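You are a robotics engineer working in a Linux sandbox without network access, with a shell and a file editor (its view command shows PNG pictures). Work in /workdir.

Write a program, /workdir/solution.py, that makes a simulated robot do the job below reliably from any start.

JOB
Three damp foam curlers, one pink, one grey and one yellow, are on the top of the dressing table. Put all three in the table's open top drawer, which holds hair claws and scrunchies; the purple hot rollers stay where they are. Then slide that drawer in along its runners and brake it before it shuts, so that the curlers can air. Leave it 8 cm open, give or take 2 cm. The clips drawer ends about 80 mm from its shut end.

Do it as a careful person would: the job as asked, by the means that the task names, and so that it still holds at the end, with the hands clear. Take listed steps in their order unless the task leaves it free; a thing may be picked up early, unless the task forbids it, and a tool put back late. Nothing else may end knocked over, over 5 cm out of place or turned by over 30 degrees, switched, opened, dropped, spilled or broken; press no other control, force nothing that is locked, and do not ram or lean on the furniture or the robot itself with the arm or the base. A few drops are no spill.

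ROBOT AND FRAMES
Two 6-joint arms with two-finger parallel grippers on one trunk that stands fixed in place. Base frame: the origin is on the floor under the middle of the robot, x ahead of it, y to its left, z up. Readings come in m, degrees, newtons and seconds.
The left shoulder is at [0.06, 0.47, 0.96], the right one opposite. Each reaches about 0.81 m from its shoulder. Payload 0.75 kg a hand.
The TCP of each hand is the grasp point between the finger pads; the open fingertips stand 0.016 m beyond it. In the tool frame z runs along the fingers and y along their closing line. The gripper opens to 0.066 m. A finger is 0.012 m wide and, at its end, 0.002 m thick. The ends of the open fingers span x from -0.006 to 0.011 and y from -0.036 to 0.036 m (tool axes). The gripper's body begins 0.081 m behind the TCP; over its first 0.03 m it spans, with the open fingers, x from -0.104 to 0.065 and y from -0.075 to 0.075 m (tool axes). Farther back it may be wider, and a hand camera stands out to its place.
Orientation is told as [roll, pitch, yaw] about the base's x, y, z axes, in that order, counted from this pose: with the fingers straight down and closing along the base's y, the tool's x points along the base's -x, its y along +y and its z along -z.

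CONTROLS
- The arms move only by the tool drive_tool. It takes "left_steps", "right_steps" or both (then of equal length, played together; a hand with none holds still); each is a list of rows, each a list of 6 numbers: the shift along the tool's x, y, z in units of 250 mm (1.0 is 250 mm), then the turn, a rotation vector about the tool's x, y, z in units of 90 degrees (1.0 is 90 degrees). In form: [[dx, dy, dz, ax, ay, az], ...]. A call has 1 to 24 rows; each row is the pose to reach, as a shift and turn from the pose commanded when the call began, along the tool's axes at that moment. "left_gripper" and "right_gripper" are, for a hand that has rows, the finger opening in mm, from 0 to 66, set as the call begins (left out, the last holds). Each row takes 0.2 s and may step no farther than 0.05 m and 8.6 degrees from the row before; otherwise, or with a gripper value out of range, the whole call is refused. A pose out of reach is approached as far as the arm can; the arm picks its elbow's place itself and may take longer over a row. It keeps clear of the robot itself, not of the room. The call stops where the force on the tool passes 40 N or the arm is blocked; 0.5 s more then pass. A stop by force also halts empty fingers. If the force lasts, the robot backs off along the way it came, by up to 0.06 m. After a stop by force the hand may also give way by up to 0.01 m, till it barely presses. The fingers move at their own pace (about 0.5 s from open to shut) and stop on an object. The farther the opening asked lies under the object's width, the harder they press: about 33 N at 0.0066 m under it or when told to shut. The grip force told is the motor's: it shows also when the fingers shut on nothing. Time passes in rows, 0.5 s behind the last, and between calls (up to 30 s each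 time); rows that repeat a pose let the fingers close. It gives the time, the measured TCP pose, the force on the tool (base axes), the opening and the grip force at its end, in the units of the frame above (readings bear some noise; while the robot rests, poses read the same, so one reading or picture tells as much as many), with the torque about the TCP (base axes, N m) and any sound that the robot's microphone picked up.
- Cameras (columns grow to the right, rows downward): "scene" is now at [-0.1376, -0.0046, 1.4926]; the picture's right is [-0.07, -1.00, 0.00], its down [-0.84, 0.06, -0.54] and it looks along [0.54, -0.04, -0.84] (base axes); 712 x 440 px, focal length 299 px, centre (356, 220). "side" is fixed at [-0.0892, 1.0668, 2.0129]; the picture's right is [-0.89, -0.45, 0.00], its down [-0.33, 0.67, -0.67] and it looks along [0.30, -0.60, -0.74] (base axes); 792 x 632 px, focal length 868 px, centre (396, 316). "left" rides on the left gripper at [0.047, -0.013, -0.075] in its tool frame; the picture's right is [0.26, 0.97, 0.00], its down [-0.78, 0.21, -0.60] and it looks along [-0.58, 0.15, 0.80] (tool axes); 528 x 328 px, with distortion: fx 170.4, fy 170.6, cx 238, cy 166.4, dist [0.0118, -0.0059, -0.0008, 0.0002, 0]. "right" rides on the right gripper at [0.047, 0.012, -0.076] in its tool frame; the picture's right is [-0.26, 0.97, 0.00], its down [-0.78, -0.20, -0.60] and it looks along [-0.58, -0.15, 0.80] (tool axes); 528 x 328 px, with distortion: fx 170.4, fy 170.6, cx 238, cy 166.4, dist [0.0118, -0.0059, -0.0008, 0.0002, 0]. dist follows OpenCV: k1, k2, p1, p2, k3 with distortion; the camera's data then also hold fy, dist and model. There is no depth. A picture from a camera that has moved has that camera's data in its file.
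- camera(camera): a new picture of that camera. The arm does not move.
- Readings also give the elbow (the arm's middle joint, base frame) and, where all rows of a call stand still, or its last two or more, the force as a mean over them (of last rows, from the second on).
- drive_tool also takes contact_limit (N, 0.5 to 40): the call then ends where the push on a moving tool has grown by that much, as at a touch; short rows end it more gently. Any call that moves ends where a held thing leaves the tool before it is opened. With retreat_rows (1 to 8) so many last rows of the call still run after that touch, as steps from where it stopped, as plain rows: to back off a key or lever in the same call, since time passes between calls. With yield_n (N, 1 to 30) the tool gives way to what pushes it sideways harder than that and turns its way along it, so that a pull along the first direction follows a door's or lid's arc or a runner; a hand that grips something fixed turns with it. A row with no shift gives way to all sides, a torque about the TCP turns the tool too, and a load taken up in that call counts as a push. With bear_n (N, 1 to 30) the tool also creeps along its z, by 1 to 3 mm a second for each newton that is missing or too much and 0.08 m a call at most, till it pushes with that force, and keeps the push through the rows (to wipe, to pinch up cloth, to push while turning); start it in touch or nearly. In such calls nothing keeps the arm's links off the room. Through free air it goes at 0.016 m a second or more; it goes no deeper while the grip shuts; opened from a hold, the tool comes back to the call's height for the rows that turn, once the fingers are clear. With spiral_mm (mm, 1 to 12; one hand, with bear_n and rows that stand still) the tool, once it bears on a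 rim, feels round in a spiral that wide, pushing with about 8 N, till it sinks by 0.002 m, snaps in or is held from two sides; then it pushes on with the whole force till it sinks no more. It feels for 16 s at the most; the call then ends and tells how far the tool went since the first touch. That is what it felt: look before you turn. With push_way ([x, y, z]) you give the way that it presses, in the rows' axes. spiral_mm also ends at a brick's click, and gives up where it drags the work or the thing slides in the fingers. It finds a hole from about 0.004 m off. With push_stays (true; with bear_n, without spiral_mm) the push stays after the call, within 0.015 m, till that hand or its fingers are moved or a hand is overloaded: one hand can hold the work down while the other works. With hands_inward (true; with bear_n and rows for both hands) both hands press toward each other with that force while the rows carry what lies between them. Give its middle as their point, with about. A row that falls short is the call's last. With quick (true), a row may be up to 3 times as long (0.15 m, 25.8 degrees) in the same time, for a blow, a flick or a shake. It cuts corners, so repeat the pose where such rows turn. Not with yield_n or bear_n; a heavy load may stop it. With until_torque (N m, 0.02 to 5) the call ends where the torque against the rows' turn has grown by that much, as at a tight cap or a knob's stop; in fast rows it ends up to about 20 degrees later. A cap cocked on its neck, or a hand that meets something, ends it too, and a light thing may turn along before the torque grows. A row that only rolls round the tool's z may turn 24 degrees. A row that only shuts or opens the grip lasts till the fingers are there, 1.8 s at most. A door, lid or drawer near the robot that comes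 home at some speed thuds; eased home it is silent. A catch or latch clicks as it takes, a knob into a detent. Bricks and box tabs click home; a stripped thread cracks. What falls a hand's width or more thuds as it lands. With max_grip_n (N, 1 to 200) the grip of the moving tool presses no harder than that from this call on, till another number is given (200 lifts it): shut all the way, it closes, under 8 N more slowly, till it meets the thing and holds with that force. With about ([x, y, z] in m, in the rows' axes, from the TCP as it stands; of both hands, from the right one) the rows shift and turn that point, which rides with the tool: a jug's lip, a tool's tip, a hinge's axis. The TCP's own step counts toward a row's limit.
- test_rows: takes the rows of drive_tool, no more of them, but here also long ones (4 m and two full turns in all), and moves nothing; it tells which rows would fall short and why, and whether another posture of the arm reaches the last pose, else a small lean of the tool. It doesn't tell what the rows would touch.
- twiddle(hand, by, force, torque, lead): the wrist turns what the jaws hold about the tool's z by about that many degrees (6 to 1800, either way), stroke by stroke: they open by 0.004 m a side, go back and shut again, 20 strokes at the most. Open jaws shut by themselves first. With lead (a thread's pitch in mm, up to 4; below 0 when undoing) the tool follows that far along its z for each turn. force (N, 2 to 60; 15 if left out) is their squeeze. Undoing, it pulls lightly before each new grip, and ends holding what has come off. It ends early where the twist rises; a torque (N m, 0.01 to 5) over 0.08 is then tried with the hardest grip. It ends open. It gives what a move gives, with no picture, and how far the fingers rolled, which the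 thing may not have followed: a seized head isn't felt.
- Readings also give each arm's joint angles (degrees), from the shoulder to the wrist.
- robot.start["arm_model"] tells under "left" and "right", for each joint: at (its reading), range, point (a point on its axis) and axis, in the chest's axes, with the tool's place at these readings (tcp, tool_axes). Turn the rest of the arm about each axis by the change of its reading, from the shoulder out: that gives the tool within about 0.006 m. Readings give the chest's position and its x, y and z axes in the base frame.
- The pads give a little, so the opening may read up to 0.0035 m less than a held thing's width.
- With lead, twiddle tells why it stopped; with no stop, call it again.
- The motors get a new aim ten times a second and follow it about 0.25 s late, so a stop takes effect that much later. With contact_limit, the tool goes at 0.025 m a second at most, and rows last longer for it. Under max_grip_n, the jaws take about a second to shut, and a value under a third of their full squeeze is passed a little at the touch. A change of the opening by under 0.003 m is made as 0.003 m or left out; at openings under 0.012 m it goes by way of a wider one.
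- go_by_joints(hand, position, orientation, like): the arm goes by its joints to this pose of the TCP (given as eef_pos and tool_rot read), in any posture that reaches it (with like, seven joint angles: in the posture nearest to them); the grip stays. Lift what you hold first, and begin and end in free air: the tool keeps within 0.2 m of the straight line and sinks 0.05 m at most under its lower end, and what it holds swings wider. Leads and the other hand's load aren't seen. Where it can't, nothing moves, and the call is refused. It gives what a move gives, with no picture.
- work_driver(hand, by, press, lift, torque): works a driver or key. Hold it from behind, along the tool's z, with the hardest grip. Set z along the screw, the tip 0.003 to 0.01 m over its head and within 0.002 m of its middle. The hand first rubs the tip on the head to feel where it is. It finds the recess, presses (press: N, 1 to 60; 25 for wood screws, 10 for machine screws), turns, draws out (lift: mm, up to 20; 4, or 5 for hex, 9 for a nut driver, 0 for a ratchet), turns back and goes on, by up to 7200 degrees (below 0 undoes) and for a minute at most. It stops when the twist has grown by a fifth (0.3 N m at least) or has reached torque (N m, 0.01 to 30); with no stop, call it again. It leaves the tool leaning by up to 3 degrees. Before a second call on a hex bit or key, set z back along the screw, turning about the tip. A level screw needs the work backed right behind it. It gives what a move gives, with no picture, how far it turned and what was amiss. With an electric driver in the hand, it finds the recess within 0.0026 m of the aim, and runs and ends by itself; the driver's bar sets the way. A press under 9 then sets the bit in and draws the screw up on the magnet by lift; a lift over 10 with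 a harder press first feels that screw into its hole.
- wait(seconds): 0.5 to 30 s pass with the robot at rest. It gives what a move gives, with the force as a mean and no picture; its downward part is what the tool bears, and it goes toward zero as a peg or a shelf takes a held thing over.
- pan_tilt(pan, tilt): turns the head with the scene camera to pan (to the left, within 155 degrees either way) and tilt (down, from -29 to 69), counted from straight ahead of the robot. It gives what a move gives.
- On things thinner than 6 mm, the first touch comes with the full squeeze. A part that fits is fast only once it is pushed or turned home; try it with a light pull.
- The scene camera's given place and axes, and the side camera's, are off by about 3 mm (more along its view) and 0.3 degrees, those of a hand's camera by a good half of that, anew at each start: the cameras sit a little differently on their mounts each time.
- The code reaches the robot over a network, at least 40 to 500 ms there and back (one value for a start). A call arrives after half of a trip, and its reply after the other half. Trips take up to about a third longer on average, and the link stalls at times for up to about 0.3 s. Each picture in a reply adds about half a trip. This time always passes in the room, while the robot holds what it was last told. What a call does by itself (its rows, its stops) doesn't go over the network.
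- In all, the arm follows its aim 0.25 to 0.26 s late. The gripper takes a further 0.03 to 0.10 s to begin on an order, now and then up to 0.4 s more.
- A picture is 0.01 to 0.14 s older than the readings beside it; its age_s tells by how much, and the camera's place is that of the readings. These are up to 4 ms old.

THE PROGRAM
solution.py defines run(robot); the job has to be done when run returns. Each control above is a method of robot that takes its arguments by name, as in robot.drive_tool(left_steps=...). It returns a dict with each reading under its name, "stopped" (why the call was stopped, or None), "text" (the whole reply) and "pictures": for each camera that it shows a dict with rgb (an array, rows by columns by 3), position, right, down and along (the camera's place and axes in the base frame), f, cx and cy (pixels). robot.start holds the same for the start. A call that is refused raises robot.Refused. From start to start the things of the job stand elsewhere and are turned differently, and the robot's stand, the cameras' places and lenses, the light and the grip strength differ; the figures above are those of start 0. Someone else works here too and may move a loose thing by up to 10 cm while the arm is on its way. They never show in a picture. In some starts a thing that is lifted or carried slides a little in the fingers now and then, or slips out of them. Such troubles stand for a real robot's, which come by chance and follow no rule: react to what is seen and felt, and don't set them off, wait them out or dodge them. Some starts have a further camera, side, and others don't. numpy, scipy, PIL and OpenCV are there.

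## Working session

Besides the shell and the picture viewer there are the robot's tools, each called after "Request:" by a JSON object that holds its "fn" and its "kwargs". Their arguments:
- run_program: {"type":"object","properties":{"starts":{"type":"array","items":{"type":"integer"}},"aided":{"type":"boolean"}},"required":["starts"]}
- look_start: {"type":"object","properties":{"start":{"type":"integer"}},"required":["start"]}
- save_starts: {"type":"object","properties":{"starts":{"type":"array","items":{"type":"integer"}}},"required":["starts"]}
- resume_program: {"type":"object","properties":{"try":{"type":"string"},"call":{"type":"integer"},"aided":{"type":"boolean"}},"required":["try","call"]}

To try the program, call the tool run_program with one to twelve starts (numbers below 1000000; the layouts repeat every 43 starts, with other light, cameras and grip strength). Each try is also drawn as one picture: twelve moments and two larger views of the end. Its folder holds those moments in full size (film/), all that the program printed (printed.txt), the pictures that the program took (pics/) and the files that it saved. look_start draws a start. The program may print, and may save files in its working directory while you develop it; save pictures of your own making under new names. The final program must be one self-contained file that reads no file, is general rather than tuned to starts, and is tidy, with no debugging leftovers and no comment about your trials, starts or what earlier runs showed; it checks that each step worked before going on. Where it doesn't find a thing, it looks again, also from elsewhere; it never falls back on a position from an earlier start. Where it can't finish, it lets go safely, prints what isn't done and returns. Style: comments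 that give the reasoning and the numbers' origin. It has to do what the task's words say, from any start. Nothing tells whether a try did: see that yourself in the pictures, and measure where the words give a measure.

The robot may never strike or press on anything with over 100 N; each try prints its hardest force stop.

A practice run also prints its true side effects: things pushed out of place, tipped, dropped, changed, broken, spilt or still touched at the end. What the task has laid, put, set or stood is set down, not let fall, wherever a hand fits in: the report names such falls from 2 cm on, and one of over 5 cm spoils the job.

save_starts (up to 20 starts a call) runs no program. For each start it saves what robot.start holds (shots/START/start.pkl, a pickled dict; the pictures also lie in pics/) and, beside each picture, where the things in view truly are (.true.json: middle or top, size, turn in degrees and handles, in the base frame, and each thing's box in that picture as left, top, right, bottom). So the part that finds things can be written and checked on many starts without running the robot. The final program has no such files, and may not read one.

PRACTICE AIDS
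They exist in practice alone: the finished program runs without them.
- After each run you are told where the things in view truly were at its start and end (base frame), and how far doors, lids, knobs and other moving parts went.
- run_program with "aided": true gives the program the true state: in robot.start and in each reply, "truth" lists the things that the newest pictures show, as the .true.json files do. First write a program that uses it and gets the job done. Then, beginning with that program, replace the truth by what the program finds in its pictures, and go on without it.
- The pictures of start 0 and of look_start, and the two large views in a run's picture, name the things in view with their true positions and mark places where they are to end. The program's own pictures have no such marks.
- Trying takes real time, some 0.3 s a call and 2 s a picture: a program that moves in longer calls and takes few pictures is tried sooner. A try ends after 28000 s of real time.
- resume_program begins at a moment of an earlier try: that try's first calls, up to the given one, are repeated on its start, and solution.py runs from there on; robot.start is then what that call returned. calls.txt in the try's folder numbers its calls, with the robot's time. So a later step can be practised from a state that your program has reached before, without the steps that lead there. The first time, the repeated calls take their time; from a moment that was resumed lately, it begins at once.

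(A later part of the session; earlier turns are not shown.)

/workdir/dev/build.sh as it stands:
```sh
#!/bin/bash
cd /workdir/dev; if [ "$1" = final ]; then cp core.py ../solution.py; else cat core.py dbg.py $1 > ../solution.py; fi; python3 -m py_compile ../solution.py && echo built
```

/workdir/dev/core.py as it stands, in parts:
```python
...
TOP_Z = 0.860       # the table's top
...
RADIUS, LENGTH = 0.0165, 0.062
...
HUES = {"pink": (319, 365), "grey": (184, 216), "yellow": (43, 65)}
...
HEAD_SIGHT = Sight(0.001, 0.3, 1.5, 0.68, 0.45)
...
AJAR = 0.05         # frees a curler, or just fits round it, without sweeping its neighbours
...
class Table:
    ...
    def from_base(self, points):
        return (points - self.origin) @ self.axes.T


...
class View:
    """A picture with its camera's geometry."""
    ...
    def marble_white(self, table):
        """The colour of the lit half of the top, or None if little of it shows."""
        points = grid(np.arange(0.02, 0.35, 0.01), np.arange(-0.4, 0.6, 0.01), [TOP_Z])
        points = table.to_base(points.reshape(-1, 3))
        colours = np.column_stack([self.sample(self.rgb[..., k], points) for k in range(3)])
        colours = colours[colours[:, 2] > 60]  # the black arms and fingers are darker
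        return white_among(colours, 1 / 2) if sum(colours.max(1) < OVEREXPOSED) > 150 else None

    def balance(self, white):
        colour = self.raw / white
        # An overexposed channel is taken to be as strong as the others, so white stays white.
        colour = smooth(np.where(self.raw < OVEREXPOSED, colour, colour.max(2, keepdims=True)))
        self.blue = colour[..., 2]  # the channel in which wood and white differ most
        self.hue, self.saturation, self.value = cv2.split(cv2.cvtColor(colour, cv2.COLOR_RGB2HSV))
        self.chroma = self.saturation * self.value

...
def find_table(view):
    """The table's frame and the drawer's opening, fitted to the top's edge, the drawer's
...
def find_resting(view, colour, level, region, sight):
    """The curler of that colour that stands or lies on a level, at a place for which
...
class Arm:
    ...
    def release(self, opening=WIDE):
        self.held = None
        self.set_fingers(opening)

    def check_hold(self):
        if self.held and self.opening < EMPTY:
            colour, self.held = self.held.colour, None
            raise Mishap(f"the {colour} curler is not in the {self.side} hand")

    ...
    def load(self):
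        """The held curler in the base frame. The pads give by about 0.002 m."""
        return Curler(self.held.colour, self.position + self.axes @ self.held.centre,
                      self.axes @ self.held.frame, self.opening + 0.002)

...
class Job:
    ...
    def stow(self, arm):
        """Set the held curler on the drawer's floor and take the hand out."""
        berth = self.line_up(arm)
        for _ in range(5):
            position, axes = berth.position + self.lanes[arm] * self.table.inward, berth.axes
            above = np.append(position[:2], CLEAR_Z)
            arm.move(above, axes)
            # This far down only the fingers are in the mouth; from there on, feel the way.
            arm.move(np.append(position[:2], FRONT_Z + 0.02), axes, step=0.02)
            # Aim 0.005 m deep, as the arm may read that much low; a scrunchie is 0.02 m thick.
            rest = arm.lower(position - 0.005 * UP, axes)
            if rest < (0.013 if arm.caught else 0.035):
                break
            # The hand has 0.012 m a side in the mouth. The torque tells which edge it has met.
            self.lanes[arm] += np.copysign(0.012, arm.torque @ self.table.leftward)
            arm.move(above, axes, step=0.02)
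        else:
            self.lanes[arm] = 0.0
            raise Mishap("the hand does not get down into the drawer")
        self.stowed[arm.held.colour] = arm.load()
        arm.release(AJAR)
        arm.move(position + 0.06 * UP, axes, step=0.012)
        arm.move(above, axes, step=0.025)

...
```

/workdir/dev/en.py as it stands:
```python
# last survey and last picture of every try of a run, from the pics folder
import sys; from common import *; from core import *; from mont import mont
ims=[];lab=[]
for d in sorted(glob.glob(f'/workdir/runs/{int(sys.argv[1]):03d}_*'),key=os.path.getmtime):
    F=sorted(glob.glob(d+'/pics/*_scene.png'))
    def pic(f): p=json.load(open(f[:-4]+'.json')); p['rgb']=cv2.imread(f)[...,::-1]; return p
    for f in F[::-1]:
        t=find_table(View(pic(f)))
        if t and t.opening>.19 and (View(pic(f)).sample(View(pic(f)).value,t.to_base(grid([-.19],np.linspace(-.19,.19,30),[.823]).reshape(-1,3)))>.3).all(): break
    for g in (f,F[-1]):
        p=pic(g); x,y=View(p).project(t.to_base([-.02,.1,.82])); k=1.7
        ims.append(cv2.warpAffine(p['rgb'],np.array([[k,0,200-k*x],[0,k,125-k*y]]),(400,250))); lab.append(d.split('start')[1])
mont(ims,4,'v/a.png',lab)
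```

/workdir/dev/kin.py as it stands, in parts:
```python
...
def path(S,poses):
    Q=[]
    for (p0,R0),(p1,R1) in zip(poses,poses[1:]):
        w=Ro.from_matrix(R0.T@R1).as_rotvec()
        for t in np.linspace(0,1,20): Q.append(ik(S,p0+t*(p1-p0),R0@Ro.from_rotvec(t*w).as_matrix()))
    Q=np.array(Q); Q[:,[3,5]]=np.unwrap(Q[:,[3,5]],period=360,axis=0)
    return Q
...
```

Request:
{"fn": "resume_program", "kwargs": {"try": "043_start806374", "call": 172, "aided": true}}

```text
start 806374: the program ran to its end; ended at 308 s after 10 calls; force stops 0; side effects: curler is still touched; picture: runs/050_start806374/film.png
truly, at the start (base frame, m): foam curler middle [0.7, 0.217, 0.891], turned 132.0 degrees; clips drawer top [0.549, -0.176, 0.665], turned -96.0 degrees; foam curler middle [0.675, 0.3, 0.891], turned -105.0 degrees; foam curler middle [0.562, 0.169, 0.891], turned 82.0 degrees; clips drawer middle [0.481, -0.169, 0.699], slid to 0.21 (shut 0.0, open 0.385); makeup brush middle [0.551, -0.067, 0.866], turned -96.0 degrees; nail polish cap middle [0.562, -0.248, 0.902], turned -96.0 degrees; nail polish bottle middle [0.562, -0.248, 0.879], turned -96.0 degrees; hot roller middle [0.663, 0.637, 0.891], turned -96.0 degrees; powder compact lid middle [0.667, 0.767, 0.875], turned to -0.0 degrees (shut 0.0, open 125.0); powder compact middle [0.667, 0.767, 0.866], turned -82.0 degrees; hot roller middle [0.656, 0.567, 0.891], turned -96.0 degrees; scrunchie middle [0.36, -0.184, 0.675], turned -92.0 degrees; scrunchie middle [0.372, -0.083, 0.675], turned -98.0 degrees; hair claw middle [0.372, 0.006, 0.688], turned -100.0 degrees; hot roller middle [0.649, 0.497, 0.891], turned -96.0 degrees
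truly, at the end (base frame, m): 
truly, parts that move: clips drawer slides from 0 (shut) to 385 (open) mm: 210 at the start, 210 to 210 on the way, 210 at the end; powder compact lid turns from 0 (shut) to 125 (open) degrees: -0 at the start, -0 to -0 on the way, -0 at the end
24 0.0248 [0.4241, -0.2094, 0.7114] [-6.5, -6.3, 7.9] []
28 0.0281 [0.4237, -0.2096, 0.71] [-8.7, -7.9, 7.8] []
32 0.0321 [0.4236, -0.2087, 0.7099] [-4.8, -4.4, 6.2] []
36 0.0361 [0.4236, -0.2087, 0.7099] [-5.1, -4.8, 5.7] []
50 0.0501 [0.4236, -0.2087, 0.7099] [-5.6, -4.2, 6.9] []
```

Request:
{"fn": "resume_program", "kwargs": {"try": "043_start759983", "call": 35, "aided": true}}

```text
start 759983: the program ran to its end; ended at 60 s after 10 calls; force stops 0; side effects: curler is still touched; picture: runs/051_start759983/film.png
truly, at the start (base frame, m): foam curler middle [0.788, 0.313, 0.891], turned 134.0 degrees; clips drawer top [0.587, 0.032, 0.665], turned -95.0 degrees; foam curler middle [0.631, 0.391, 0.891], turned -4.0 degrees; foam curler middle [0.669, 0.455, 0.891], turned -90.0 degrees; clips drawer middle [0.519, 0.038, 0.699], slid to 0.21 (shut 0.0, open 0.385); hairbrush middle [0.543, -0.436, 0.88], turned -92.0 degrees; wax warmer dial middle [0.644, -0.493, 0.904], turned to 0.0 degrees (shut 0.0, open 180.0); wax warmer lid middle [0.763, -0.476, 0.975], turned to -0.0 degrees (shut 0.0, open 105.0); wax warmer middle [0.729, -0.473, 0.912], turned -95.0 degrees; straightener jaw middle [0.68, -0.207, 0.905], turned to 10.0 degrees (shut 0.0, open 10.0); makeup brush middle [0.588, 0.141, 0.866], turned -95.0 degrees; polish drawer middle [0.687, -0.439, 0.699], slid to 0.0 (shut 0.0, open 0.385)
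truly, at the end (base frame, m): foam curler middle [0.788, 0.313, 0.891], turned 134.0 degrees; clips drawer top [0.587, 0.032, 0.665], turned -95.0 degrees; foam curler middle [0.472, 0.075, 0.697], turned -93.0 degrees; foam curler middle [0.669, 0.455, 0.891], turned -90.0 degrees; clips drawer middle [0.519, 0.038, 0.699], slid to 0.21 (shut 0.0, open 0.385); scrunchie middle [0.398, 0.021, 0.675], turned -92.0 degrees; scrunchie middle [0.509, 0.113, 0.675], turned -99.0 degrees; scrunchie middle [0.409, 0.122, 0.675], turned -97.0 degrees; hair claw middle [0.467, 0.207, 0.688], turned -94.0 degrees; hair claw jaw middle [0.449, 0.208, 0.68], turned to -0.0 degrees (shut 0.0, open 42.0); hair claw jaw middle [0.514, 0.202, 0.68], turned to -0.0 degrees (shut 0.0, open 42.0); hair claw middle [0.426, -0.095, 0.688], turned -103.0 degrees; hair claw jaw middle [0.408, -0.091, 0.68], turned to -0.0 degrees (shut 0.0, open 42.0); scrunchie middle [0.609, 0.105, 0.675], turned -93.0 degrees; hair claw middle [0.532, 0.202, 0.688], turned -90.0 degrees; hair claw jaw middle [0.577, 0.196, 0.68], turned to -0.0 degrees (shut 0.0, open 42.0)
truly, parts that move: clips drawer slides from 0 (shut) to 385 (open) mm: 210 at the start, 210 to 210 on the way, 210 at the end; wax warmer dial turns from 0 (shut) to 180 (open) degrees: 0 at the start, 0 to 0 on the way, 0 at the end; wax warmer lid turns from 0 (shut) to 105 (open) degrees: -0 at the start, -0 to -0 on the way, -0 at the end; straightener jaw turns from 0 (shut) to 10 (open) degrees: 10 at the start, 10 to 10 on the way, 10 at the end; polish drawer slides from 0 (shut) to 385 (open) mm: 0 at the start, 0 to 0 on the way, 0 at the end; hair claw jaw turns from 0 (shut) to 42 (open) degrees: -0 at the start, -0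 to -0 on the way, -0 at the end; hair claw jaw turns from 0 (shut) to 42 (open) degrees: -0 at the start, -0 to -0 on the way, -0 at the end; hair claw jaw turns from 0 (shut) to 42 (open) degrees: -0 at the start, -0 to -0 on the way, -0 at the end
24 0.0245 [0.4611, 0.0644, 0.7106] [-11.6, 9.3, 7.9] [([0.464, 0.075, 0.698], 16)]
28 0.0284 [0.4621, 0.0639, 0.7107] [-9.8, 9.2, 7.1] [([0.467, 0.078, 0.699], 14)]
32 0.0324 [0.4624, 0.0644, 0.7097] [-14.0, 11.6, 8.6] [([0.468, 0.077, 0.698], 13)]
36 0.0364 [0.4622, 0.064, 0.7098] [-10.3, 7.5, 6.1] [([0.469, 0.077, 0.698], 11)]
50 0.0504 [0.4621, 0.0638, 0.7102] [-9.3, 8.3, 5.0] [([0.472, 0.075, 0.697], 4)]
```

```bash
cd /workdir && cp dev/final_v6.py solution.py; python3 - <<'EOF'
import cv2,glob,numpy as np
g=lambda n,c: sorted(glob.glob(f'/workdir/runs/{n}*/pics/*_{c}.png'))[-5:]
A=[np.hstack([cv2.imread(f)[:260,90:400] for f in F]) for F in (g('050','right'),g('051','left'))]
cv2.imwrite('/workdir/dev/v/a.png',np.vstack(A))
EOF
```

```text
(no output)
```

View /workdir/dev/v/a.png

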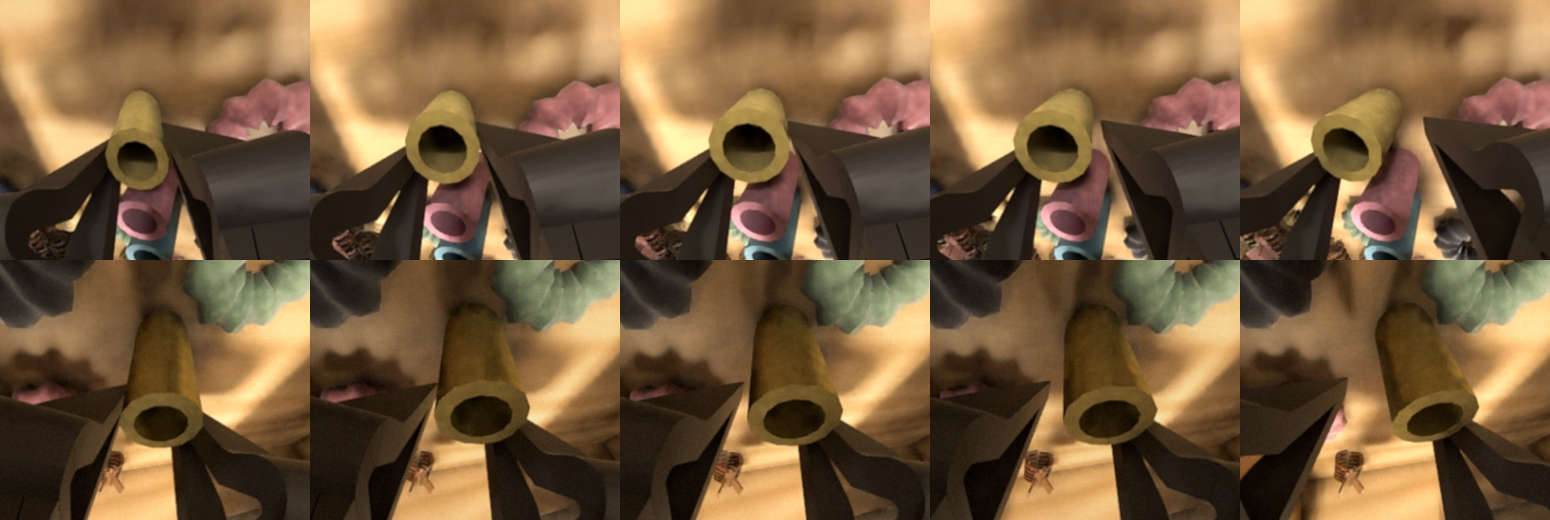

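```bash
cd /workdir/dev && cp core.py core_v6.py && python3 - <<'EOF'
s=open('core.py').read()
old='''    def check_hold(self):
'''
new='''    def release_gently(self):
        """Let go of a curler that has been set down. Freed at once, squashed foam may spring
        off the pads and topple, so the fingers open by little more than their least step."""
        for opening in np.arange(self.opening, 2 * RADIUS, 0.004):
            self.release(opening + 0.004)
        self.release(AJAR)

    def check_hold(self):
'''
assert s.count(old)==1; s=s.replace(old,new)
assert s.count('arm.release(AJAR)')==2; s=s.replace('arm.release(AJAR)','arm.release_gently()')
open('core.py','w').write(s)
EOF
python3 -c "
import numpy as np
print([type(round(1000*(o+0.004))) for o in np.arange(0.0202,0.033,0.004)],[round(1000*(o+0.004)) for o in np.arange(0.0202,0.033,0.004)])"; ./build.sh final; diff core_v6.py ../solution.py; awk 'length>100' ../solution.py
```

```text
[<class 'int'>, <class 'int'>, <class 'int'>, <class 'int'>] [24, 28, 32, 36]
built
706a707,713
>     def release_gently(self):
>         """Let go of a curler that has been set down. Freed at once, squashed foam may spring
>         off the pads and topple, so the fingers open by little more than their least step."""
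>         for opening in np.arange(self.opening, 2 * RADIUS, 0.004):
>             self.release(opening + 0.004)
>         self.release(AJAR)
> 
1196c1203
<         arm.release(AJAR)
---
>         arm.release_gently()
1223c1230
<         arm.release(AJAR)
---
>         arm.release_gently()
```

Request:
{"fn": "run_program", "kwargs": {"starts": [831407,846022,852913,867358,871645,889130,893574,904261,917839,925406,938712,946085]}}

```text
start 831407: the program ran to its end; ended at 391 s after 197 calls; force stops 0; side effects: none; picture: runs/052_start831407/film.png
truly, at the start (base frame, m): foam curler middle [0.594, 0.16, 0.891], turned -123.0 degrees; clips drawer top [0.605, -0.078, 0.665], turned -83.0 degrees; foam curler middle [0.543, 0.366, 0.891], turned 2.0 degrees; foam curler middle [0.724, 0.394, 0.891], turned -79.0 degrees; clips drawer middle [0.537, -0.086, 0.699], slid to 0.21 (shut 0.0, open 0.385); makeup brush middle [0.583, 0.029, 0.866], turned -83.0 degrees; nail polish cap middle [0.634, -0.145, 0.902], turned -83.0 degrees; nail polish bottle middle [0.634, -0.145, 0.879], turned -83.0 degrees; hair claw jaw middle [0.375, 0.06, 0.68], turned to -0.0 degrees (shut 0.0, open 42.0); hair claw middle [0.393, 0.061, 0.688], turned -88.0 degrees; scrunchie middle [0.422, -0.127, 0.675], turned -80.0 degrees; scrunchie middle [0.412, -0.026, 0.675], turned -85.0 degrees; hair claw jaw middle [0.434, 0.066, 0.68], turned to -0.0 degrees (shut 0.0, open 42.0); rechargeable battery middle [0.541, 0.469, 0.867], turned -83.0 degrees; hair claw middle [0.452, 0.069, 0.688], turned -82.0 degrees; hair claw jaw middle [0.498, 0.073, 0.68], turned to -0.0 degrees (shut 0.0, open 42.0)
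truly, at the end (base frame, m): foam curler middle [0.606, -0.043, 0.696], turned -162.0 degrees; foam curler middle [0.619, -0.11, 0.696], turned 29.0 degrees; foam curler middle [0.625, -0.16, 0.696], turned 119.0 degrees; clips drawer middle [0.663, -0.071, 0.699], slid to 0.0835 (shut 0.0, open 0.385); hot roller middle [0.548, 0.671, 0.891], turned -83.0 degrees; hot roller middle [0.556, 0.601, 0.891], turned -83.0 degrees; hot roller middle [0.539, 0.74, 0.891], turned -83.0 degrees; rechargeable battery middle [0.541, 0.469, 0.867], turned -83.0 degrees; powder compact lid middle [0.514, 0.868, 0.875], turned to -0.0 degrees (shut 0.0, open 125.0); lipstick cap middle [0.631, 0.479, 0.911], turned -83.0 degrees
truly, parts that move: clips drawer slides from 0 (shut) to 385 (open) mm: 210 at the start, 83.5 to 210 on the way, 83.5 at the end; hair claw jaw turns from 0 (shut) to 42 (open) degrees: -0 at the start, -0 to -0 on the way, -0 at the end; hair claw jaw turns from 0 (shut) to 42 (open) degrees: -0 at the start, -0 to -0 on the way, -0 at the end; hair claw jaw turns from 0 (shut) to 42 (open) degrees: -0 at the start, -0 to -0 on the way, -0 at the end; hair claw jaw turns from 0 (shut) to 42 (open) degrees: -0 at the start, -0 to -0 on the way, -0 at the end; powder compact lid turns from 0 (shut) to 125 (open) degrees: -0 at the start, -0 to -0 on the way, -0 at the end; hair dryer switch slides from 0 (shut) to 16 (open) mm: -0 at the start, -0 to -0 on the way, -0 at the end; mirror light key slides from 0 (shut) to 2 (open) mm: -0 at the start, -0 to -0 on the way, -0 at the end
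Done: the curlers are in the drawer, 82 mm open.

start 846022: the program ran to its end; ended at 375 s after 221 calls; force stops 0; side effects: none; picture: runs/052_start846022/film.png
truly, at the start (base frame, m): foam curler middle [0.701, 0.138, 0.891], turned 22.0 degrees; clips drawer top [0.566, -0.159, 0.665], turned -94.0 degrees; foam curler middle [0.576, 0.235, 0.891], turned 80.0 degrees; foam curler middle [0.656, 0.306, 0.891], turned -97.0 degrees; clips drawer middle [0.498, -0.154, 0.699], slid to 0.21 (shut 0.0, open 0.385); makeup brush middle [0.565, -0.051, 0.866], turned -94.0 degrees; nail polish cap middle [0.582, -0.231, 0.902], turned -94.0 degrees; nail polish bottle middle [0.582, -0.231, 0.879], turned -94.0 degrees; scrunchie middle [0.378, -0.173, 0.675], turned -91.0 degrees; scrunchie middle [0.387, -0.072, 0.675], turned -96.0 degrees; hair claw middle [0.385, 0.017, 0.688], turned -99.0 degrees; hair claw jaw middle [0.426, 0.014, 0.68], turned to -0.0 degrees (shut 0.0, open 42.0); hair claw middle [0.444, 0.014, 0.688], turned -93.0 degrees; hair claw jaw middle [0.389, -0.285, 0.68], turned to -0.0 degrees (shut 0.0, open 42.0)
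truly, at the end (base frame, m): foam curler middle [0.573, -0.204, 0.696], turned -66.0 degrees; foam curler middle [0.577, -0.122, 0.696], turned -134.0 degrees; foam curler middle [0.574, -0.159, 0.696], turned 114.0 degrees; clips drawer middle [0.628, -0.164, 0.699], slid to 0.0792 (shut 0.0, open 0.385); hairbrush middle [0.528, -0.628, 0.88], turned -91.0 degrees; wax warmer dial middle [0.631, -0.684, 0.904], turned to 0.0 degrees (shut 0.0, open 180.0)
truly, parts that move: clips drawer slides from 0 (shut) to 385 (open) mm: 210 at the start, 79.2 to 210 on the way, 79.2 at the end; hair claw jaw turns from 0 (shut) to 42 (open) degrees: -0 at the start, -0 to -0 on the way, -0 at the end; hair claw jaw turns from 0 (shut) to 42 (open) degrees: -0 at the start, -0 to -0 on the way, -0 at the end; wax warmer dial turns from 0 (shut) to 180 (open) degrees: 0 at the start, 0 to 0 on the way, 0 at the end; battery cover turns from 0 (shut) to 100 (open) degrees: -0 at the start, -0 to -0 on the way, -0 at the end; mirror light key slides from 0 (shut) to 2 (open) mm: -0 at the start, -0 to -0 on the way, -0 at the end; hot roller switch turns from -8 (shut) to 8 (open) degrees: -8 at the start, -8 to -8 on the way, -8 at the end; hair claw jaw turns from 0 (shut) to 42 (open) degrees: -0 at the start, -0 to -0 on the way, -0 at the end
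Done: the curlers are in the drawer, 77 mm open.

start 852913: the program ran to its end; ended at 350 s after 217 calls; force stops 0; side effects: none; picture: runs/052_start852913/film.png
truly, at the start (base frame, m): foam curler middle [0.622, 0.182, 0.891], turned 168.0 degrees; clips drawer top [0.625, -0.103, 0.665], turned -86.0 degrees; foam curler middle [0.573, 0.317, 0.891], turned 91.0 degrees; foam curler middle [0.697, 0.389, 0.891], turned 105.0 degrees; clips drawer middle [0.557, -0.108, 0.699], slid to 0.21 (shut 0.0, open 0.385); hot roller middle [0.597, 0.717, 0.891], turned -86.0 degrees; powder compact lid middle [0.578, 0.846, 0.875], turned to -0.0 degrees (shut 0.0, open 125.0); powder compact middle [0.578, 0.846, 0.866], turned -72.0 degrees; hot roller middle [0.602, 0.647, 0.891], turned -86.0 degrees; hot roller middle [0.607, 0.577, 0.891], turned -86.0 degrees; makeup brush middle [0.608, 0.004, 0.866], turned -86.0 degrees; nail polish cap middle [0.651, -0.172, 0.902], turned -86.0 degrees; nail polish bottle middle [0.651, -0.172, 0.879], turned -86.0 degrees; scrunchie middle [0.44, -0.144, 0.675], turned -82.0 degrees; scrunchie middle [0.435, -0.042, 0.675], turned -88.0 degrees; hair claw jaw middle [0.402, 0.045, 0.68], turned to -0.0 degrees (shut 0.0, open 42.0)
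truly, at the end (base frame, m): foam curler middle [0.634, -0.151, 0.696], turned 159.0 degrees; foam curler middle [0.628, -0.086, 0.696], turned -111.0 degrees; foam curler middle [0.634, -0.217, 0.696], turned -66.0 degrees; clips drawer middle [0.683, -0.099, 0.699], slid to 0.0836 (shut 0.0, open 0.385); hot roller middle [0.602, 0.647, 0.891], turned -86.0 degrees; hot roller middle [0.607, 0.577, 0.891], turned -86.0 degrees; hot roller middle [0.597, 0.717, 0.891], turned -86.0 degrees
truly, parts that move: clips drawer slides from 0 (shut) to 385 (open) mm: 210 at the start, 83.6 to 210 on the way, 83.6 at the end; powder compact lid turns from 0 (shut) to 125 (open) degrees: -0 at the start, -0 to -0 on the way, -0 at the end; hair claw jaw turns from 0 (shut) to 42 (open) degrees: -0 at the start, -0 to -0 on the way, -0 at the end; battery cover turns from 0 (shut) to 100 (open) degrees: -0 at the start, -0 to -0 on the way, -0 at the end; mirror light key slides from 0 (shut) to 2 (open) mm: -0 at the start, -0 to -0 on the way, -0 at the end; hot roller switch turns from -8 (shut) to 8 (open) degrees: -8 at the start, -8 to -8 on the way, -8 at the end; makeup mirror head turns from 0 (shut) to 40 (open) degrees: 0 at the start, 0 to 0 on the way, 0 at the end; hair dryer switch slides from 0 (shut) to 16 (open) mm: -0 at the start, -0 to -0 on the way, -0 at the end
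Done: the curlers are in the drawer, 81 mm open.

start 867358: the program ran to its end; ended at 336 s after 213 calls; force stops 0; side effects: none; picture: runs/052_start867358/film.png
truly, at the start (base frame, m): foam curler middle [0.615, 0.264, 0.891], turned 140.0 degrees; clips drawer top [0.592, -0.155, 0.665], turned -89.0 degrees; foam curler middle [0.554, 0.153, 0.891], turned 98.0 degrees; foam curler middle [0.704, 0.208, 0.891], turned 178.0 degrees; clips drawer middle [0.523, -0.156, 0.699], slid to 0.21 (shut 0.0, open 0.385); hot roller middle [0.605, 0.666, 0.891], turned -89.0 degrees; powder compact lid middle [0.592, 0.796, 0.875], turned to -0.0 degrees (shut 0.0, open 125.0); powder compact middle [0.592, 0.796, 0.866], turned -75.0 degrees; hot roller middle [0.607, 0.596, 0.891], turned -89.0 degrees; makeup brush middle [0.58, -0.046, 0.866], turned -89.0 degrees; hot roller middle [0.608, 0.526, 0.891], turned -89.0 degrees; nail polish cap middle [0.614, -0.224, 0.902], turned -89.0 degrees; nail polish bottle middle [0.614, -0.224, 0.879], turned -89.0 degrees; hair claw jaw middle [0.376, 0.005, 0.68], turned to -0.0 degrees (shut 0.0, open 42.0); scrunchie middle [0.405, -0.084, 0.675], turned -91.0 degrees; hair claw middle [0.394, 0.004, 0.688], turned -93.0 degrees
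truly, at the end (base frame, m): foam curler middle [0.601, -0.196, 0.696], turned -154.0 degrees; foam curler middle [0.596, -0.145, 0.696], turned -114.0 degrees; foam curler middle [0.601, -0.25, 0.696], turned 164.0 degrees; clips drawer middle [0.652, -0.153, 0.699], slid to 0.0807 (shut 0.0, open 0.385); hot roller middle [0.607, 0.596, 0.891], turned -89.0 degrees; hot roller middle [0.605, 0.666, 0.891], turned -89.0 degrees; hot roller middle [0.608, 0.526, 0.891], turned -89.0 degrees; hairbrush middle [0.599, -0.624, 0.88], turned -86.0 degrees
truly, parts that move: clips drawer slides from 0 (shut) to 385 (open) mm: 210 at the start, 80.7 to 210 on the way, 80.7 at the end; powder compact lid turns from 0 (shut) to 125 (open) degrees: -0 at the start, -0 to -0 on the way, -0 at the end; hair claw jaw turns from 0 (shut) to 42 (open) degrees: -0 at the start, -0 to -0 on the way, -0 at the end; hair claw jaw turns from 0 (shut) to 42 (open) degrees: -0 at the start, -0 to -0 on the way, -0 at the end; hair claw jaw turns from 0 (shut) to 42 (open) degrees: -0 at the start, -0 to -0 on the way, -0 at the end; battery cover turns from 0 (shut) to 100 (open) degrees: -0 at the start, -0 to -0 on the way, -0 at the end; mirror light key slides from 0 (shut) to 2 (open) mm: -0 at the start, -0 to -0 on the way, -0 at the end; hair claw jaw turns from 0 (shut) to 42 (open) degrees: -0 at the start, -0 to -0 on the way, -0 at the end
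Done: the curlers are in the drawer, 78 mm open.

start 871645: the program ran to its end; ended at 375 s after 203 calls; force stops 0; side effects: none; picture: runs/052_start871645/film.png
truly, at the start (base frame, m): foam curler middle [0.57, 0.233, 0.891], turned 97.0 degrees; clips drawer top [0.565, -0.118, 0.665], turned -92.0 degrees; foam curler middle [0.603, 0.29, 0.891], turned 168.0 degrees; foam curler middle [0.734, 0.323, 0.891], turned 6.0 degrees; clips drawer middle [0.497, -0.116, 0.699], slid to 0.21 (shut 0.0, open 0.385); makeup brush middle [0.559, -0.009, 0.866], turned -92.0 degrees; nail polish cap middle [0.584, -0.189, 0.902], turned -92.0 degrees; nail polish bottle middle [0.584, -0.189, 0.879], turned -92.0 degrees; hot roller middle [0.618, 0.701, 0.891], turned -92.0 degrees; powder compact lid middle [0.612, 0.831, 0.875], turned to -0.0 degrees (shut 0.0, open 125.0); hot roller middle [0.617, 0.631, 0.891], turned -92.0 degrees; powder compact middle [0.612, 0.831, 0.866], turned -78.0 degrees; scrunchie middle [0.382, -0.039, 0.675], turned -94.0 degrees; scrunchie middle [0.377, -0.141, 0.675], turned -88.0 degrees; hair claw jaw middle [0.358, 0.052, 0.68], turned to -0.0 degrees (shut 0.0, open 42.0); hair claw middle [0.376, 0.05, 0.688], turned -96.0 degrees
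truly, at the end (base frame, m): 
truly, parts that move: clips drawer slides from 0 (shut) to 385 (open) mm: 210 at the start, 79.6 to 210 on the way, 79.6 at the end; powder compact lid turns from 0 (shut) to 125 (open) degrees: -0 at the start, -0 to -0 on the way, -0 at the end; hair claw jaw turns from 0 (shut) to 42 (open) degrees: -0 at the start, -0 to -0 on the way, -0 at the end; hair claw jaw turns from 0 (shut) to 42 (open) degrees: -0 at the start, -0 to -0 on the way, -0 at the end; hair claw jaw turns from 0 (shut) to 42 (open) degrees: -0 at the start, -0 to -0 on the way, -0 at the end; battery cover turns from 0 (shut) to 100 (open) degrees: -0 at the start, -0 to -0 on the way, -0 at the end; mirror light key slides from 0 (shut) to 2 (open) mm: -0 at the start, -0 to -0 on the way, -0 at the end; hair dryer switch slides from 0 (shut) to 16 (open) mm: -0 at the start, -0 to -0 on the way, -0 at the end
Trying again: the pink curler is not before the left hand.
Done: the curlers are in the drawer, 77 mm open.

start 889130: the program ran to its end; ended at 331 s after 208 calls; force stops 0; side effects: none; picture: runs/052_start889130/film.png
truly, at the start (base frame, m): foam curler middle [0.592, 0.129, 0.891], turned -9.0 degrees; clips drawer top [0.578, -0.11, 0.665], turned -87.0 degrees; foam curler middle [0.551, 0.308, 0.891], turned -179.0 degrees; foam curler middle [0.676, 0.33, 0.891], turned 1.0 degrees; clips drawer middle [0.509, -0.114, 0.699], slid to 0.21 (shut 0.0, open 0.385); makeup brush middle [0.563, -0.002, 0.866], turned -87.0 degrees; nail polish cap middle [0.602, -0.179, 0.902], turned -87.0 degrees; nail polish bottle middle [0.602, -0.179, 0.879], turned -87.0 degrees; scrunchie middle [0.392, -0.147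, 0.675], turned -84.0 degrees; scrunchie middle [0.389, -0.045, 0.675], turned -89.0 degrees; hair claw jaw middle [0.358, 0.043, 0.68], turned to -0.0 degrees (shut 0.0, open 42.0); hair claw middle [0.376, 0.043, 0.688], turned -92.0 degrees; rechargeable battery middle [0.551, 0.439, 0.867], turned -87.0 degrees; hair claw jaw middle [0.417, 0.045, 0.68], turned to -0.0 degrees (shut 0.0, open 42.0); hair claw jaw middle [0.417, -0.257, 0.68], turned to -0.0 degrees (shut 0.0, open 42.0)
truly, at the end (base frame, m): foam curler middle [0.576, -0.076, 0.696], turned -67.0 degrees; foam curler middle [0.589, -0.175, 0.696], turned -155.0 degrees; foam curler middle [0.588, -0.125, 0.696], turned -9.0 degrees; clips drawer middle [0.639, -0.107, 0.699], slid to 0.0799 (shut 0.0, open 0.385); hot roller middle [0.571, 0.64, 0.891], turned -87.0 degrees; hot roller middle [0.575, 0.57, 0.891], turned -87.0 degrees; hot roller middle [0.568, 0.71, 0.891], turned -87.0 degrees; rechargeable battery middle [0.551, 0.439, 0.867], turned -87.0 degrees; hairbrush middle [0.598, -0.58, 0.88], turned -84.0 degrees
truly, parts that move: clips drawer slides from 0 (shut) to 385 (open) mm: 210 at the start, 79.9 to 210 on the way, 79.9 at the end; hair claw jaw turns from 0 (shut) to 42 (open) degrees: -0 at the start, -0 to -0 on the way, -0 at the end; hair claw jaw turns from 0 (shut) to 42 (open) degrees: -0 at the start, -0 to -0 on the way, -0 at the end; hair claw jaw turns from 0 (shut) to 42 (open) degrees: -0 at the start, -0 to -0 on the way, -0 at the end; hair claw jaw turns from 0 (shut) to 42 (open) degrees: -0 at the start, -0 to -0 on the way, -0 at the end; battery cover turns from 0 (shut) to 100 (open) degrees: -0 at the start, -0 to -0 on the way, -0 at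 the end; mirror light key slides from 0 (shut) to 2 (open) mm: -0 at the start, -0 to -0 on the way, -0 at the end; hot roller switch turns from -8 (shut) to 8 (open) degrees: -8 at the start, -8 to -8 on the way, -8 at the end
Trying again: the yellow curler is not before the left hand.
Done: the curlers are in the drawer, 80 mm open.

start 893574: the program ran to its end; ended at 415 s after 214 calls; force stops 0; side effects: none; picture: runs/052_start893574/film.png
truly, at the start (base frame, m): foam curler middle [0.594, 0.149, 0.891], turned 171.0 degrees; clips drawer top [0.601, -0.098, 0.665], turned -90.0 degrees; foam curler middle [0.588, 0.271, 0.891], turned 173.0 degrees; foam curler middle [0.684, 0.35, 0.891], turned 92.0 degrees; clips drawer middle [0.533, -0.098, 0.699], slid to 0.21 (shut 0.0, open 0.385); hot roller middle [0.631, 0.722, 0.891], turned -90.0 degrees; nail polish cap middle [0.622, -0.168, 0.902], turned -90.0 degrees; powder compact lid middle [0.621, 0.852, 0.875], turned to -0.0 degrees (shut 0.0, open 125.0); hot roller middle [0.631, 0.652, 0.891], turned -90.0 degrees; makeup brush middle [0.592, 0.011, 0.866], turned -90.0 degrees; powder compact middle [0.621, 0.852, 0.866], turned -76.0 degrees; nail polish bottle middle [0.622, -0.168, 0.879], turned -90.0 degrees; hot roller middle [0.631, 0.582, 0.891], turned -90.0 degrees; scrunchie middle [0.414, -0.126, 0.675], turned -86.0 degrees; scrunchie middle [0.416, -0.024, 0.675], turned -92.0 degrees; hair claw middle [0.407, 0.064, 0.688], turned -94.0 degrees
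truly, at the end (base frame, m): foam curler middle [0.608, -0.152, 0.696], turned 149.0 degrees; foam curler middle [0.607, -0.09, 0.696], turned 150.0 degrees; foam curler middle [0.605, -0.218, 0.696], turned -76.0 degrees; clips drawer middle [0.661, -0.098, 0.699], slid to 0.0816 (shut 0.0, open 0.385); hairbrush middle [0.599, -0.568, 0.88], turned -87.0 degrees; hot roller middle [0.631, 0.582, 0.891], turned -90.0 degrees; hot roller middle [0.631, 0.652, 0.891], turned -90.0 degrees
truly, parts that move: clips drawer slides from 0 (shut) to 385 (open) mm: 210 at the start, 81.6 to 210 on the way, 81.6 at the end; powder compact lid turns from 0 (shut) to 125 (open) degrees: -0 at the start, -0 to -0 on the way, -0 at the end; hair claw jaw turns from 0 (shut) to 42 (open) degrees: -0 at the start, -0 to -0 on the way, -0 at the end; battery cover turns from 0 (shut) to 100 (open) degrees: -0 at the start, -0 to -0 on the way, -0 at the end; mirror light key slides from 0 (shut) to 2 (open) mm: -0 at the start, -0 to -0 on the way, -0 at the end; makeup mirror head turns from 0 (shut) to 40 (open) degrees: 0 at the start, 0 to 0 on the way, 0 at the end; hair claw jaw turns from 0 (shut) to 42 (open) degrees: -0 at the start, -0 to -0 on the way, -0 at the end; hair claw jaw turns from 0 (shut) to 42 (open) degrees: -0 at the start, -0 to -0 on the way, -0 at the end
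Done: the curlers are in the drawer, 82 mm open.

start 904261: the program ran to its end; ended at 342 s after 212 calls; force stops 0; side effects: none; picture: runs/052_start904261/film.png
truly, at the start (base frame, m): foam curler middle [0.732, 0.324, 0.891], turned -69.0 degrees; clips drawer top [0.636, -0.029, 0.665], turned -86.0 degrees; foam curler middle [0.628, 0.266, 0.891], turned 174.0 degrees; foam curler middle [0.663, 0.329, 0.891], turned -92.0 degrees; clips drawer middle [0.568, -0.034, 0.699], slid to 0.21 (shut 0.0, open 0.385); nail polish cap middle [0.662, -0.097, 0.902], turned -86.0 degrees; makeup brush middle [0.62, 0.079, 0.866], turned -86.0 degrees; nail polish bottle middle [0.662, -0.097, 0.879], turned -86.0 degrees; scrunchie middle [0.451, -0.069, 0.675], turned -83.0 degrees; scrunchie middle [0.446, 0.033, 0.675], turned -88.0 degrees
truly, at the end (base frame, m): foam curler middle [0.644, -0.109, 0.696], turned 68.0 degrees; foam curler middle [0.629, 0.006, 0.696], turned 67.0 degrees; foam curler middle [0.638, -0.055, 0.696], turned 85.0 degrees; clips drawer middle [0.693, -0.025, 0.699], slid to 0.085 (shut 0.0, open 0.385); hot roller middle [0.622, 0.652, 0.891], turned -86.0 degrees; rechargeable battery middle [0.601, 0.52, 0.867], turned -86.0 degrees
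truly, parts that move: clips drawer slides from 0 (shut) to 385 (open) mm: 210 at the start, 85 to 210 on the way, 85 at the end; hair dryer switch slides from 0 (shut) to 16 (open) mm: -0 at the start, -0 to -0 on the way, -0 at the end; mirror light key slides from 0 (shut) to 2 (open) mm: -0 at the start, -0 to -0 on the way, -0 at the end; battery cover turns from 0 (shut) to 100 (open) degrees: -0 at the start, -0 to -0 on the way, -0 at the end; hair claw jaw turns from 0 (shut) to 42 (open) degrees: -0 at the start, -0 to -0 on the way, -0 at the end; hair claw jaw turns from 0 (shut) to 42 (open) degrees: -0 at the start, -0 to -0 on the way, -0 at the end; hair claw jaw turns from 0 (shut) to 42 (open) degrees: -0 at the start, -0 to -0 on the way, -0 at the end; hair claw jaw turns from 0 (shut) to 42 (open) degrees: -0 at the start, -0 to -0 on the way, -0 at the end
Trying again: the grey curler is not before the left hand.
Done: the curlers are in the drawer, 83 mm open.

start 917839: the program ran to its end; ended at 398 s after 220 calls; force stops 0; side effects: none; picture: runs/052_start917839/film.png
truly, at the start (base frame, m): foam curler middle [0.691, 0.125, 0.891], turned 147.0 degrees; clips drawer top [0.567, -0.221, 0.665], turned -84.0 degrees; foam curler middle [0.552, 0.212, 0.891], turned 176.0 degrees; foam curler middle [0.586, 0.135, 0.891], turned 106.0 degrees; clips drawer middle [0.498, -0.229, 0.699], slid to 0.21 (shut 0.0, open 0.385); powder compact lid middle [0.483, 0.725, 0.875], turned to -0.0 degrees (shut 0.0, open 125.0); powder compact middle [0.483, 0.725, 0.866], turned -70.0 degrees; hot roller middle [0.507, 0.597, 0.891], turned -84.0 degrees; hot roller middle [0.515, 0.527, 0.891], turned -84.0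 degrees; steamer key middle [0.616, 0.778, 0.922], slid to -0.0 (shut 0.0, open 0.002); hot roller middle [0.522, 0.458, 0.891], turned -84.0 degrees; hot roller switch middle [0.633, 0.5, 0.897], turned to -8.0 degrees (shut -8.0, open 8.0); facial steamer middle [0.692, 0.809, 0.973], turned -84.0 degrees; hot roller lid middle [0.713, 0.549, 0.955], turned to -0.0 degrees (shut 0.0, open 105.0); makeup brush middle [0.546, -0.114, 0.866], turned -84.0 degrees; nail polish cap middle [0.595, -0.289, 0.902], turned -84.0 degrees
truly, at the end (base frame, m): 
truly, parts that move: clips drawer slides from 0 (shut) to 385 (open) mm: 210 at the start, 80 to 210 on the way, 80 at the end; powder compact lid turns from 0 (shut) to 125 (open) degrees: -0 at the start, -0 to -0 on the way, -0 at the end; steamer key slides from 0 (shut) to 2 (open) mm: -0 at the start, -0 to -0 on the way, -0 at the end; hot roller switch turns from -8 (shut) to 8 (open) degrees: -8 at the start, -8 to -8 on the way, -8 at the end; hot roller lid turns from 0 (shut) to 105 (open) degrees: -0 at the start, -0 to -0 on the way, -0 at the end; battery cover turns from 0 (shut) to 100 (open) degrees: -0 at the start, -0 to -0 on the way, -0 at the end; mirror light key slides from 0 (shut) to 2 (open) mm: -0 at the start, -0 to -0 on the way, -0 at the end; makeup mirror head turns from 0 (shut) to 40 (open) degrees: 0 at the start, 0 to 0 on the way, 0 at the end
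Done: the curlers are in the drawer, 80 mm open.

start 925406: the program ran to its end; ended at 398 s after 215 calls; force stops 0; side effects: none; picture: runs/052_start925406/film.png
truly, at the start (base frame, m): foam curler middle [0.559, 0.237, 0.891], turned -116.0 degrees; clips drawer top [0.545, -0.188, 0.665], turned -90.0 degrees; foam curler middle [0.527, 0.154, 0.891], turned 81.0 degrees; foam curler middle [0.684, 0.156, 0.891], turned -91.0 degrees; clips drawer middle [0.477, -0.188, 0.699], slid to 0.21 (shut 0.0, open 0.385); hot roller middle [0.574, 0.632, 0.891], turned -90.0 degrees; powder compact lid middle [0.563, 0.762, 0.875], turned to -0.0 degrees (shut 0.0, open 125.0); powder compact middle [0.563, 0.762, 0.866], turned -76.0 degrees; hot roller middle [0.574, 0.562, 0.891], turned -90.0 degrees; nail polish cap middle [0.566, -0.258, 0.902], turned -90.0 degrees; makeup brush middle [0.536, -0.079, 0.866], turned -90.0 degrees; nail polish bottle middle [0.566, -0.258, 0.879], turned -90.0 degrees; hot roller middle [0.574, 0.492, 0.891], turned -90.0 degrees; steamer key middle [0.701, 0.801, 0.922], slid to -0.0 (shut 0.0, open 0.002); hot roller switch middle [0.689, 0.523, 0.897], turned to -8.0 degrees (shut -8.0, open 8.0); scrunchie middle [0.358, -0.216, 0.675], turned -86.0 degrees
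truly, at the end (base frame, m): 
truly, parts that move: clips drawer slides from 0 (shut) to 385 (open) mm: 210 at the start, 79.3 to 210 on the way, 79.3 at the end; powder compact lid turns from 0 (shut) to 125 (open) degrees: -0 at the start, -0 to -0 on the way, -0 at the end; steamer key slides from 0 (shut) to 2 (open) mm: -0 at the start, -0 to -0 on the way, -0 at the end; hot roller switch turns from -8 (shut) to 8 (open) degrees: -8 at the start, -8 to -8 on the way, -8 at the end; hair claw jaw turns from 0 (shut) to 42 (open) degrees: -0 at the start, -0 to -0 on the way, -0 at the end; battery cover turns from 0 (shut) to 100 (open) degrees: -0 at the start, -0 to -0 on the way, -0 at the end; mirror light key slides from 0 (shut) to 2 (open) mm: -0 at the start, -0 to -0 on the way, -0 at the end; hair claw jaw turns from 0 (shut) to 42 (open) degrees: -0 at the start, -0 to -0 on the way, -0 at the end
Done: the curlers are in the drawer, 78 mm open.

start 938712: the program ran to its end; ended at 366 s after 216 calls; force stops 0; side effects: none; picture: runs/052_start938712/film.png
truly, at the start (base frame, m): foam curler middle [0.725, 0.245, 0.891], turned 27.0 degrees; clips drawer top [0.591, -0.119, 0.665], turned -88.0 degrees; foam curler middle [0.587, 0.354, 0.891], turned -84.0 degrees; foam curler middle [0.593, 0.191, 0.891], turned 98.0 degrees; clips drawer middle [0.522, -0.122, 0.699], slid to 0.21 (shut 0.0, open 0.385); makeup brush middle [0.578, -0.011, 0.866], turned -88.0 degrees; nail polish cap middle [0.615, -0.188, 0.902], turned -88.0 degrees; nail polish bottle middle [0.615, -0.188, 0.879], turned -88.0 degrees; scrunchie middle [0.403, -0.053, 0.675], turned -90.0 degrees; scrunchie middle [0.405, -0.154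, 0.675], turned -84.0 degrees; hair claw jaw middle [0.373, 0.036, 0.68], turned to -0.0 degrees (shut 0.0, open 42.0); rechargeable battery middle [0.57, 0.43, 0.867], turned -88.0 degrees; hair claw middle [0.391, 0.035, 0.688], turned -92.0 degrees; hair claw jaw middle [0.431, 0.037, 0.68], turned to -0.0 degrees (shut 0.0, open 42.0)
truly, at the end (base frame, m): foam curler middle [0.609, -0.192, 0.696], turned -61.0 degrees; foam curler middle [0.605, -0.146, 0.696], turned 119.0 degrees; foam curler middle [0.605, -0.098, 0.696], turned -106.0 degrees; clips drawer middle [0.654, -0.117, 0.699], slid to 0.0789 (shut 0.0, open 0.385); hot roller middle [0.592, 0.631, 0.891], turned -88.0 degrees; hot roller middle [0.595, 0.561, 0.891], turned -88.0 degrees; hot roller middle [0.589, 0.701, 0.891], turned -88.0 degrees; hairbrush middle [0.607, -0.589, 0.88], turned -85.0 degrees; rechargeable battery middle [0.57, 0.43, 0.867], turned -88.0 degrees
truly, parts that move: clips drawer slides from 0 (shut) to 385 (open) mm: 210 at the start, 78.9 to 210 on the way, 78.9 at the end; hair claw jaw turns from 0 (shut) to 42 (open) degrees: -0 at the start, -0 to -0 on the way, -0 at the end; hair claw jaw turns from 0 (shut) to 42 (open) degrees: -0 at the start, -0 to -0 on the way, -0 at the end; hair claw jaw turns from 0 (shut) to 42 (open) degrees: -0 at the start, -0 to -0 on the way, -0 at the end; mirror light key slides from 0 (shut) to 2 (open) mm: -0 at the start, -0 to -0 on the way, -0 at the end; battery cover turns from 0 (shut) to 100 (open) degrees: -0 at the start, -0 to -0 on the way, -0 at the end; hair dryer switch slides from 0 (shut) to 16 (open) mm: -0 at the start, -0 to -0 on the way, -0 at the end; makeup mirror head turns from 0 (shut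) to 40 (open) degrees: 0 at the start, 0 to 0 on the way, 0 at the end
Done: the curlers are in the drawer, 77 mm open.

start 946085: the program ran to its end; ended at 407 s after 228 calls; force stops 0; side effects: none; picture: runs/052_start946085/film.png
truly, at the start (base frame, m): foam curler middle [0.656, 0.142, 0.891], turned -164.0 degrees; clips drawer top [0.589, -0.204, 0.665], turned -94.0 degrees; foam curler middle [0.726, 0.14, 0.891], turned -90.0 degrees; foam curler middle [0.653, 0.281, 0.891], turned 92.0 degrees; clips drawer middle [0.52, -0.199, 0.699], slid to 0.21 (shut 0.0, open 0.385); powder compact lid middle [0.677, 0.742, 0.875], turned to -0.0 degrees (shut 0.0, open 125.0); hot roller middle [0.678, 0.612, 0.891], turned -94.0 degrees; makeup brush middle [0.587, -0.095, 0.866], turned -94.0 degrees; powder compact middle [0.677, 0.742, 0.866], turned -80.0 degrees; hot roller middle [0.673, 0.542, 0.891], turned -94.0 degrees; nail polish cap middle [0.605, -0.275, 0.902], turned -94.0 degrees; nail polish bottle middle [0.605, -0.275, 0.879], turned -94.0 degrees; scrunchie middle [0.409, -0.117, 0.675], turned -96.0 degrees; hot roller middle [0.668, 0.472, 0.891], turned -94.0 degrees; scrunchie middle [0.4, -0.218, 0.675], turned -91.0 degrees; hair claw jaw middle [0.448, -0.03, 0.68], turned to -0.0 degrees (shut 0.0, open 42.0)
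truly, at the end (base frame, m): foam curler middle [0.593, -0.179, 0.696], turned 127.0 degrees; foam curler middle [0.587, -0.286, 0.696], turned 66.0 degrees; foam curler middle [0.592, -0.234, 0.696], turned -71.0 degrees; clips drawer middle [0.648, -0.208, 0.699], slid to 0.0822 (shut 0.0, open 0.385); hairbrush middle [0.552, -0.672, 0.88], turned -91.0 degrees
truly, parts that move: clips drawer slides from 0 (shut) to 385 (open) mm: 210 at the start, 82.2 to 210 on the way, 82.2 at the end; powder compact lid turns from 0 (shut) to 125 (open) degrees: -0 at the start, -0 to -0 on the way, -0 at the end; hair claw jaw turns from 0 (shut) to 42 (open) degrees: -0 at the start, -0 to -0 on the way, -0 at the end; battery cover turns from 0 (shut) to 100 (open) degrees: -0 at the start, -0 to -0 on the way, -0 at the end; mirror light key slides from 0 (shut) to 2 (open) mm: -0 at the start, -0 to -0 on the way, -0 at the end; makeup mirror head turns from 0 (shut) to 40 (open) degrees: 0 at the start, 0 to 0 on the way, 0 at the end; hair dryer switch slides from 0 (shut) to 16 (open) mm: -0 at the start, -0 to -0 on the way, -0 at the end; hair claw jaw turns from 0 (shut) to 42 (open) degrees: -0 at the start, -0 to -0 on the way, -0 at the end
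Done: the curlers are in the drawer, 82 mm open.
```

```bash
cd /workdir/dev && python3 en.py 52 && cat > t46.py <<'EOF'
from common import *; from core import *
def pic(f): p=json.load(open(f[:-4]+'.json')); p['rgb']=cv2.imread(f)[...,::-1]; return p
for s in (871645,889130,904261):
    d=f'/workdir/runs/052_start{s}/pics/'; w=None; print(s, ' '.join(os.path.basename(f)[:5] for f in sorted(glob.glob(d+'*.png')))[:150])
    for f in sorted(glob.glob(d+'*_scene.png'))[2:6]:
        v=View(pic(f),w); t=find_table(v)
        if w is None: w=v.marble_white(t); v.balance(w)
        on=lambda p:-.04<t.from_base(p)[0]<.45 and -.3<t.from_base(p)[1]<.9
        C={c:find_resting(v,c,TOP_Z,on,HEAD_SIGHT) for c in HUES}
        print(' ',os.path.basename(f),{c:(np.int32(1000*t.from_base(k.centre))[:2].tolist(),bool(k.upright)) for c,k in C.items() if k})
EOF
python3 t46.py; cmp core.py ../solution.py && cmp ../solution.py ../runs/052_start946085/solution.py && echo "solution.py is the tested file"; grep -nE "open\(|pickle|truth|imwrite" ../solution.py
```

```text
871645 000_l 000_r 000_s 000_s 005_s 007_s 011_l 013_l 019_s 023_l 026_l 028_l 030_l 038_l 068_s 072_l 075_l 078_l 080_l 093_r 095_r 097_r 099_r 102_r 113_r 
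  007_scene.png {'pink': ([58, 354], True), 'grey': ([219, 448], True), 'yellow': ([89, 412], True)}
  019_scene.png {'pink': ([40, 415], True), 'grey': ([219, 448], True), 'yellow': ([89, 411], True)}
  068_scene.png {'grey': ([219, 448], True), 'yellow': ([89, 411], True)}
  140_scene.png {'grey': ([219, 448], True)}
889130 000_l 000_r 000_s 000_s 005_s 007_s 011_l 013_l 018_s 022_l 024_l 026_l 029_l 037_l 067_s 071_l 074_l 077_l 079_l 092_r 094_r 096_r 098_r 100_r 112_r 
  007_scene.png {'pink': ([89, 237], True), 'grey': ([183, 437], True), 'yellow': ([57, 420], True)}
  018_scene.png {'pink': ([88, 237], True), 'grey': ([183, 436], True), 'yellow': ([136, 470], True)}
  067_scene.png {'grey': ([183, 437], True), 'yellow': ([136, 471], True)}
  138_scene.png {'yellow': ([136, 471], True)}
904261 000_l 000_r 000_s 000_s 005_s 007_s 011_l 013_l 016_l 018_l 026_l 056_s 060_l 064_l 069_s 073_l 077_l 079_l 081_l 083_l 086_l 088_l 090_l 092_l 104_r 
  007_scene.png {'pink': ([180, 344], True), 'grey': ([112, 355], True), 'yellow': ([74, 294], True)}
  056_scene.png {'pink': ([182, 346], True), 'grey': ([112, 355], True)}
  069_scene.png {'pink': ([184, 346], True), 'grey': ([179, 416], True)}
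  150_scene.png {'pink': ([182, 345], True)}
solution.py is the tested file
```

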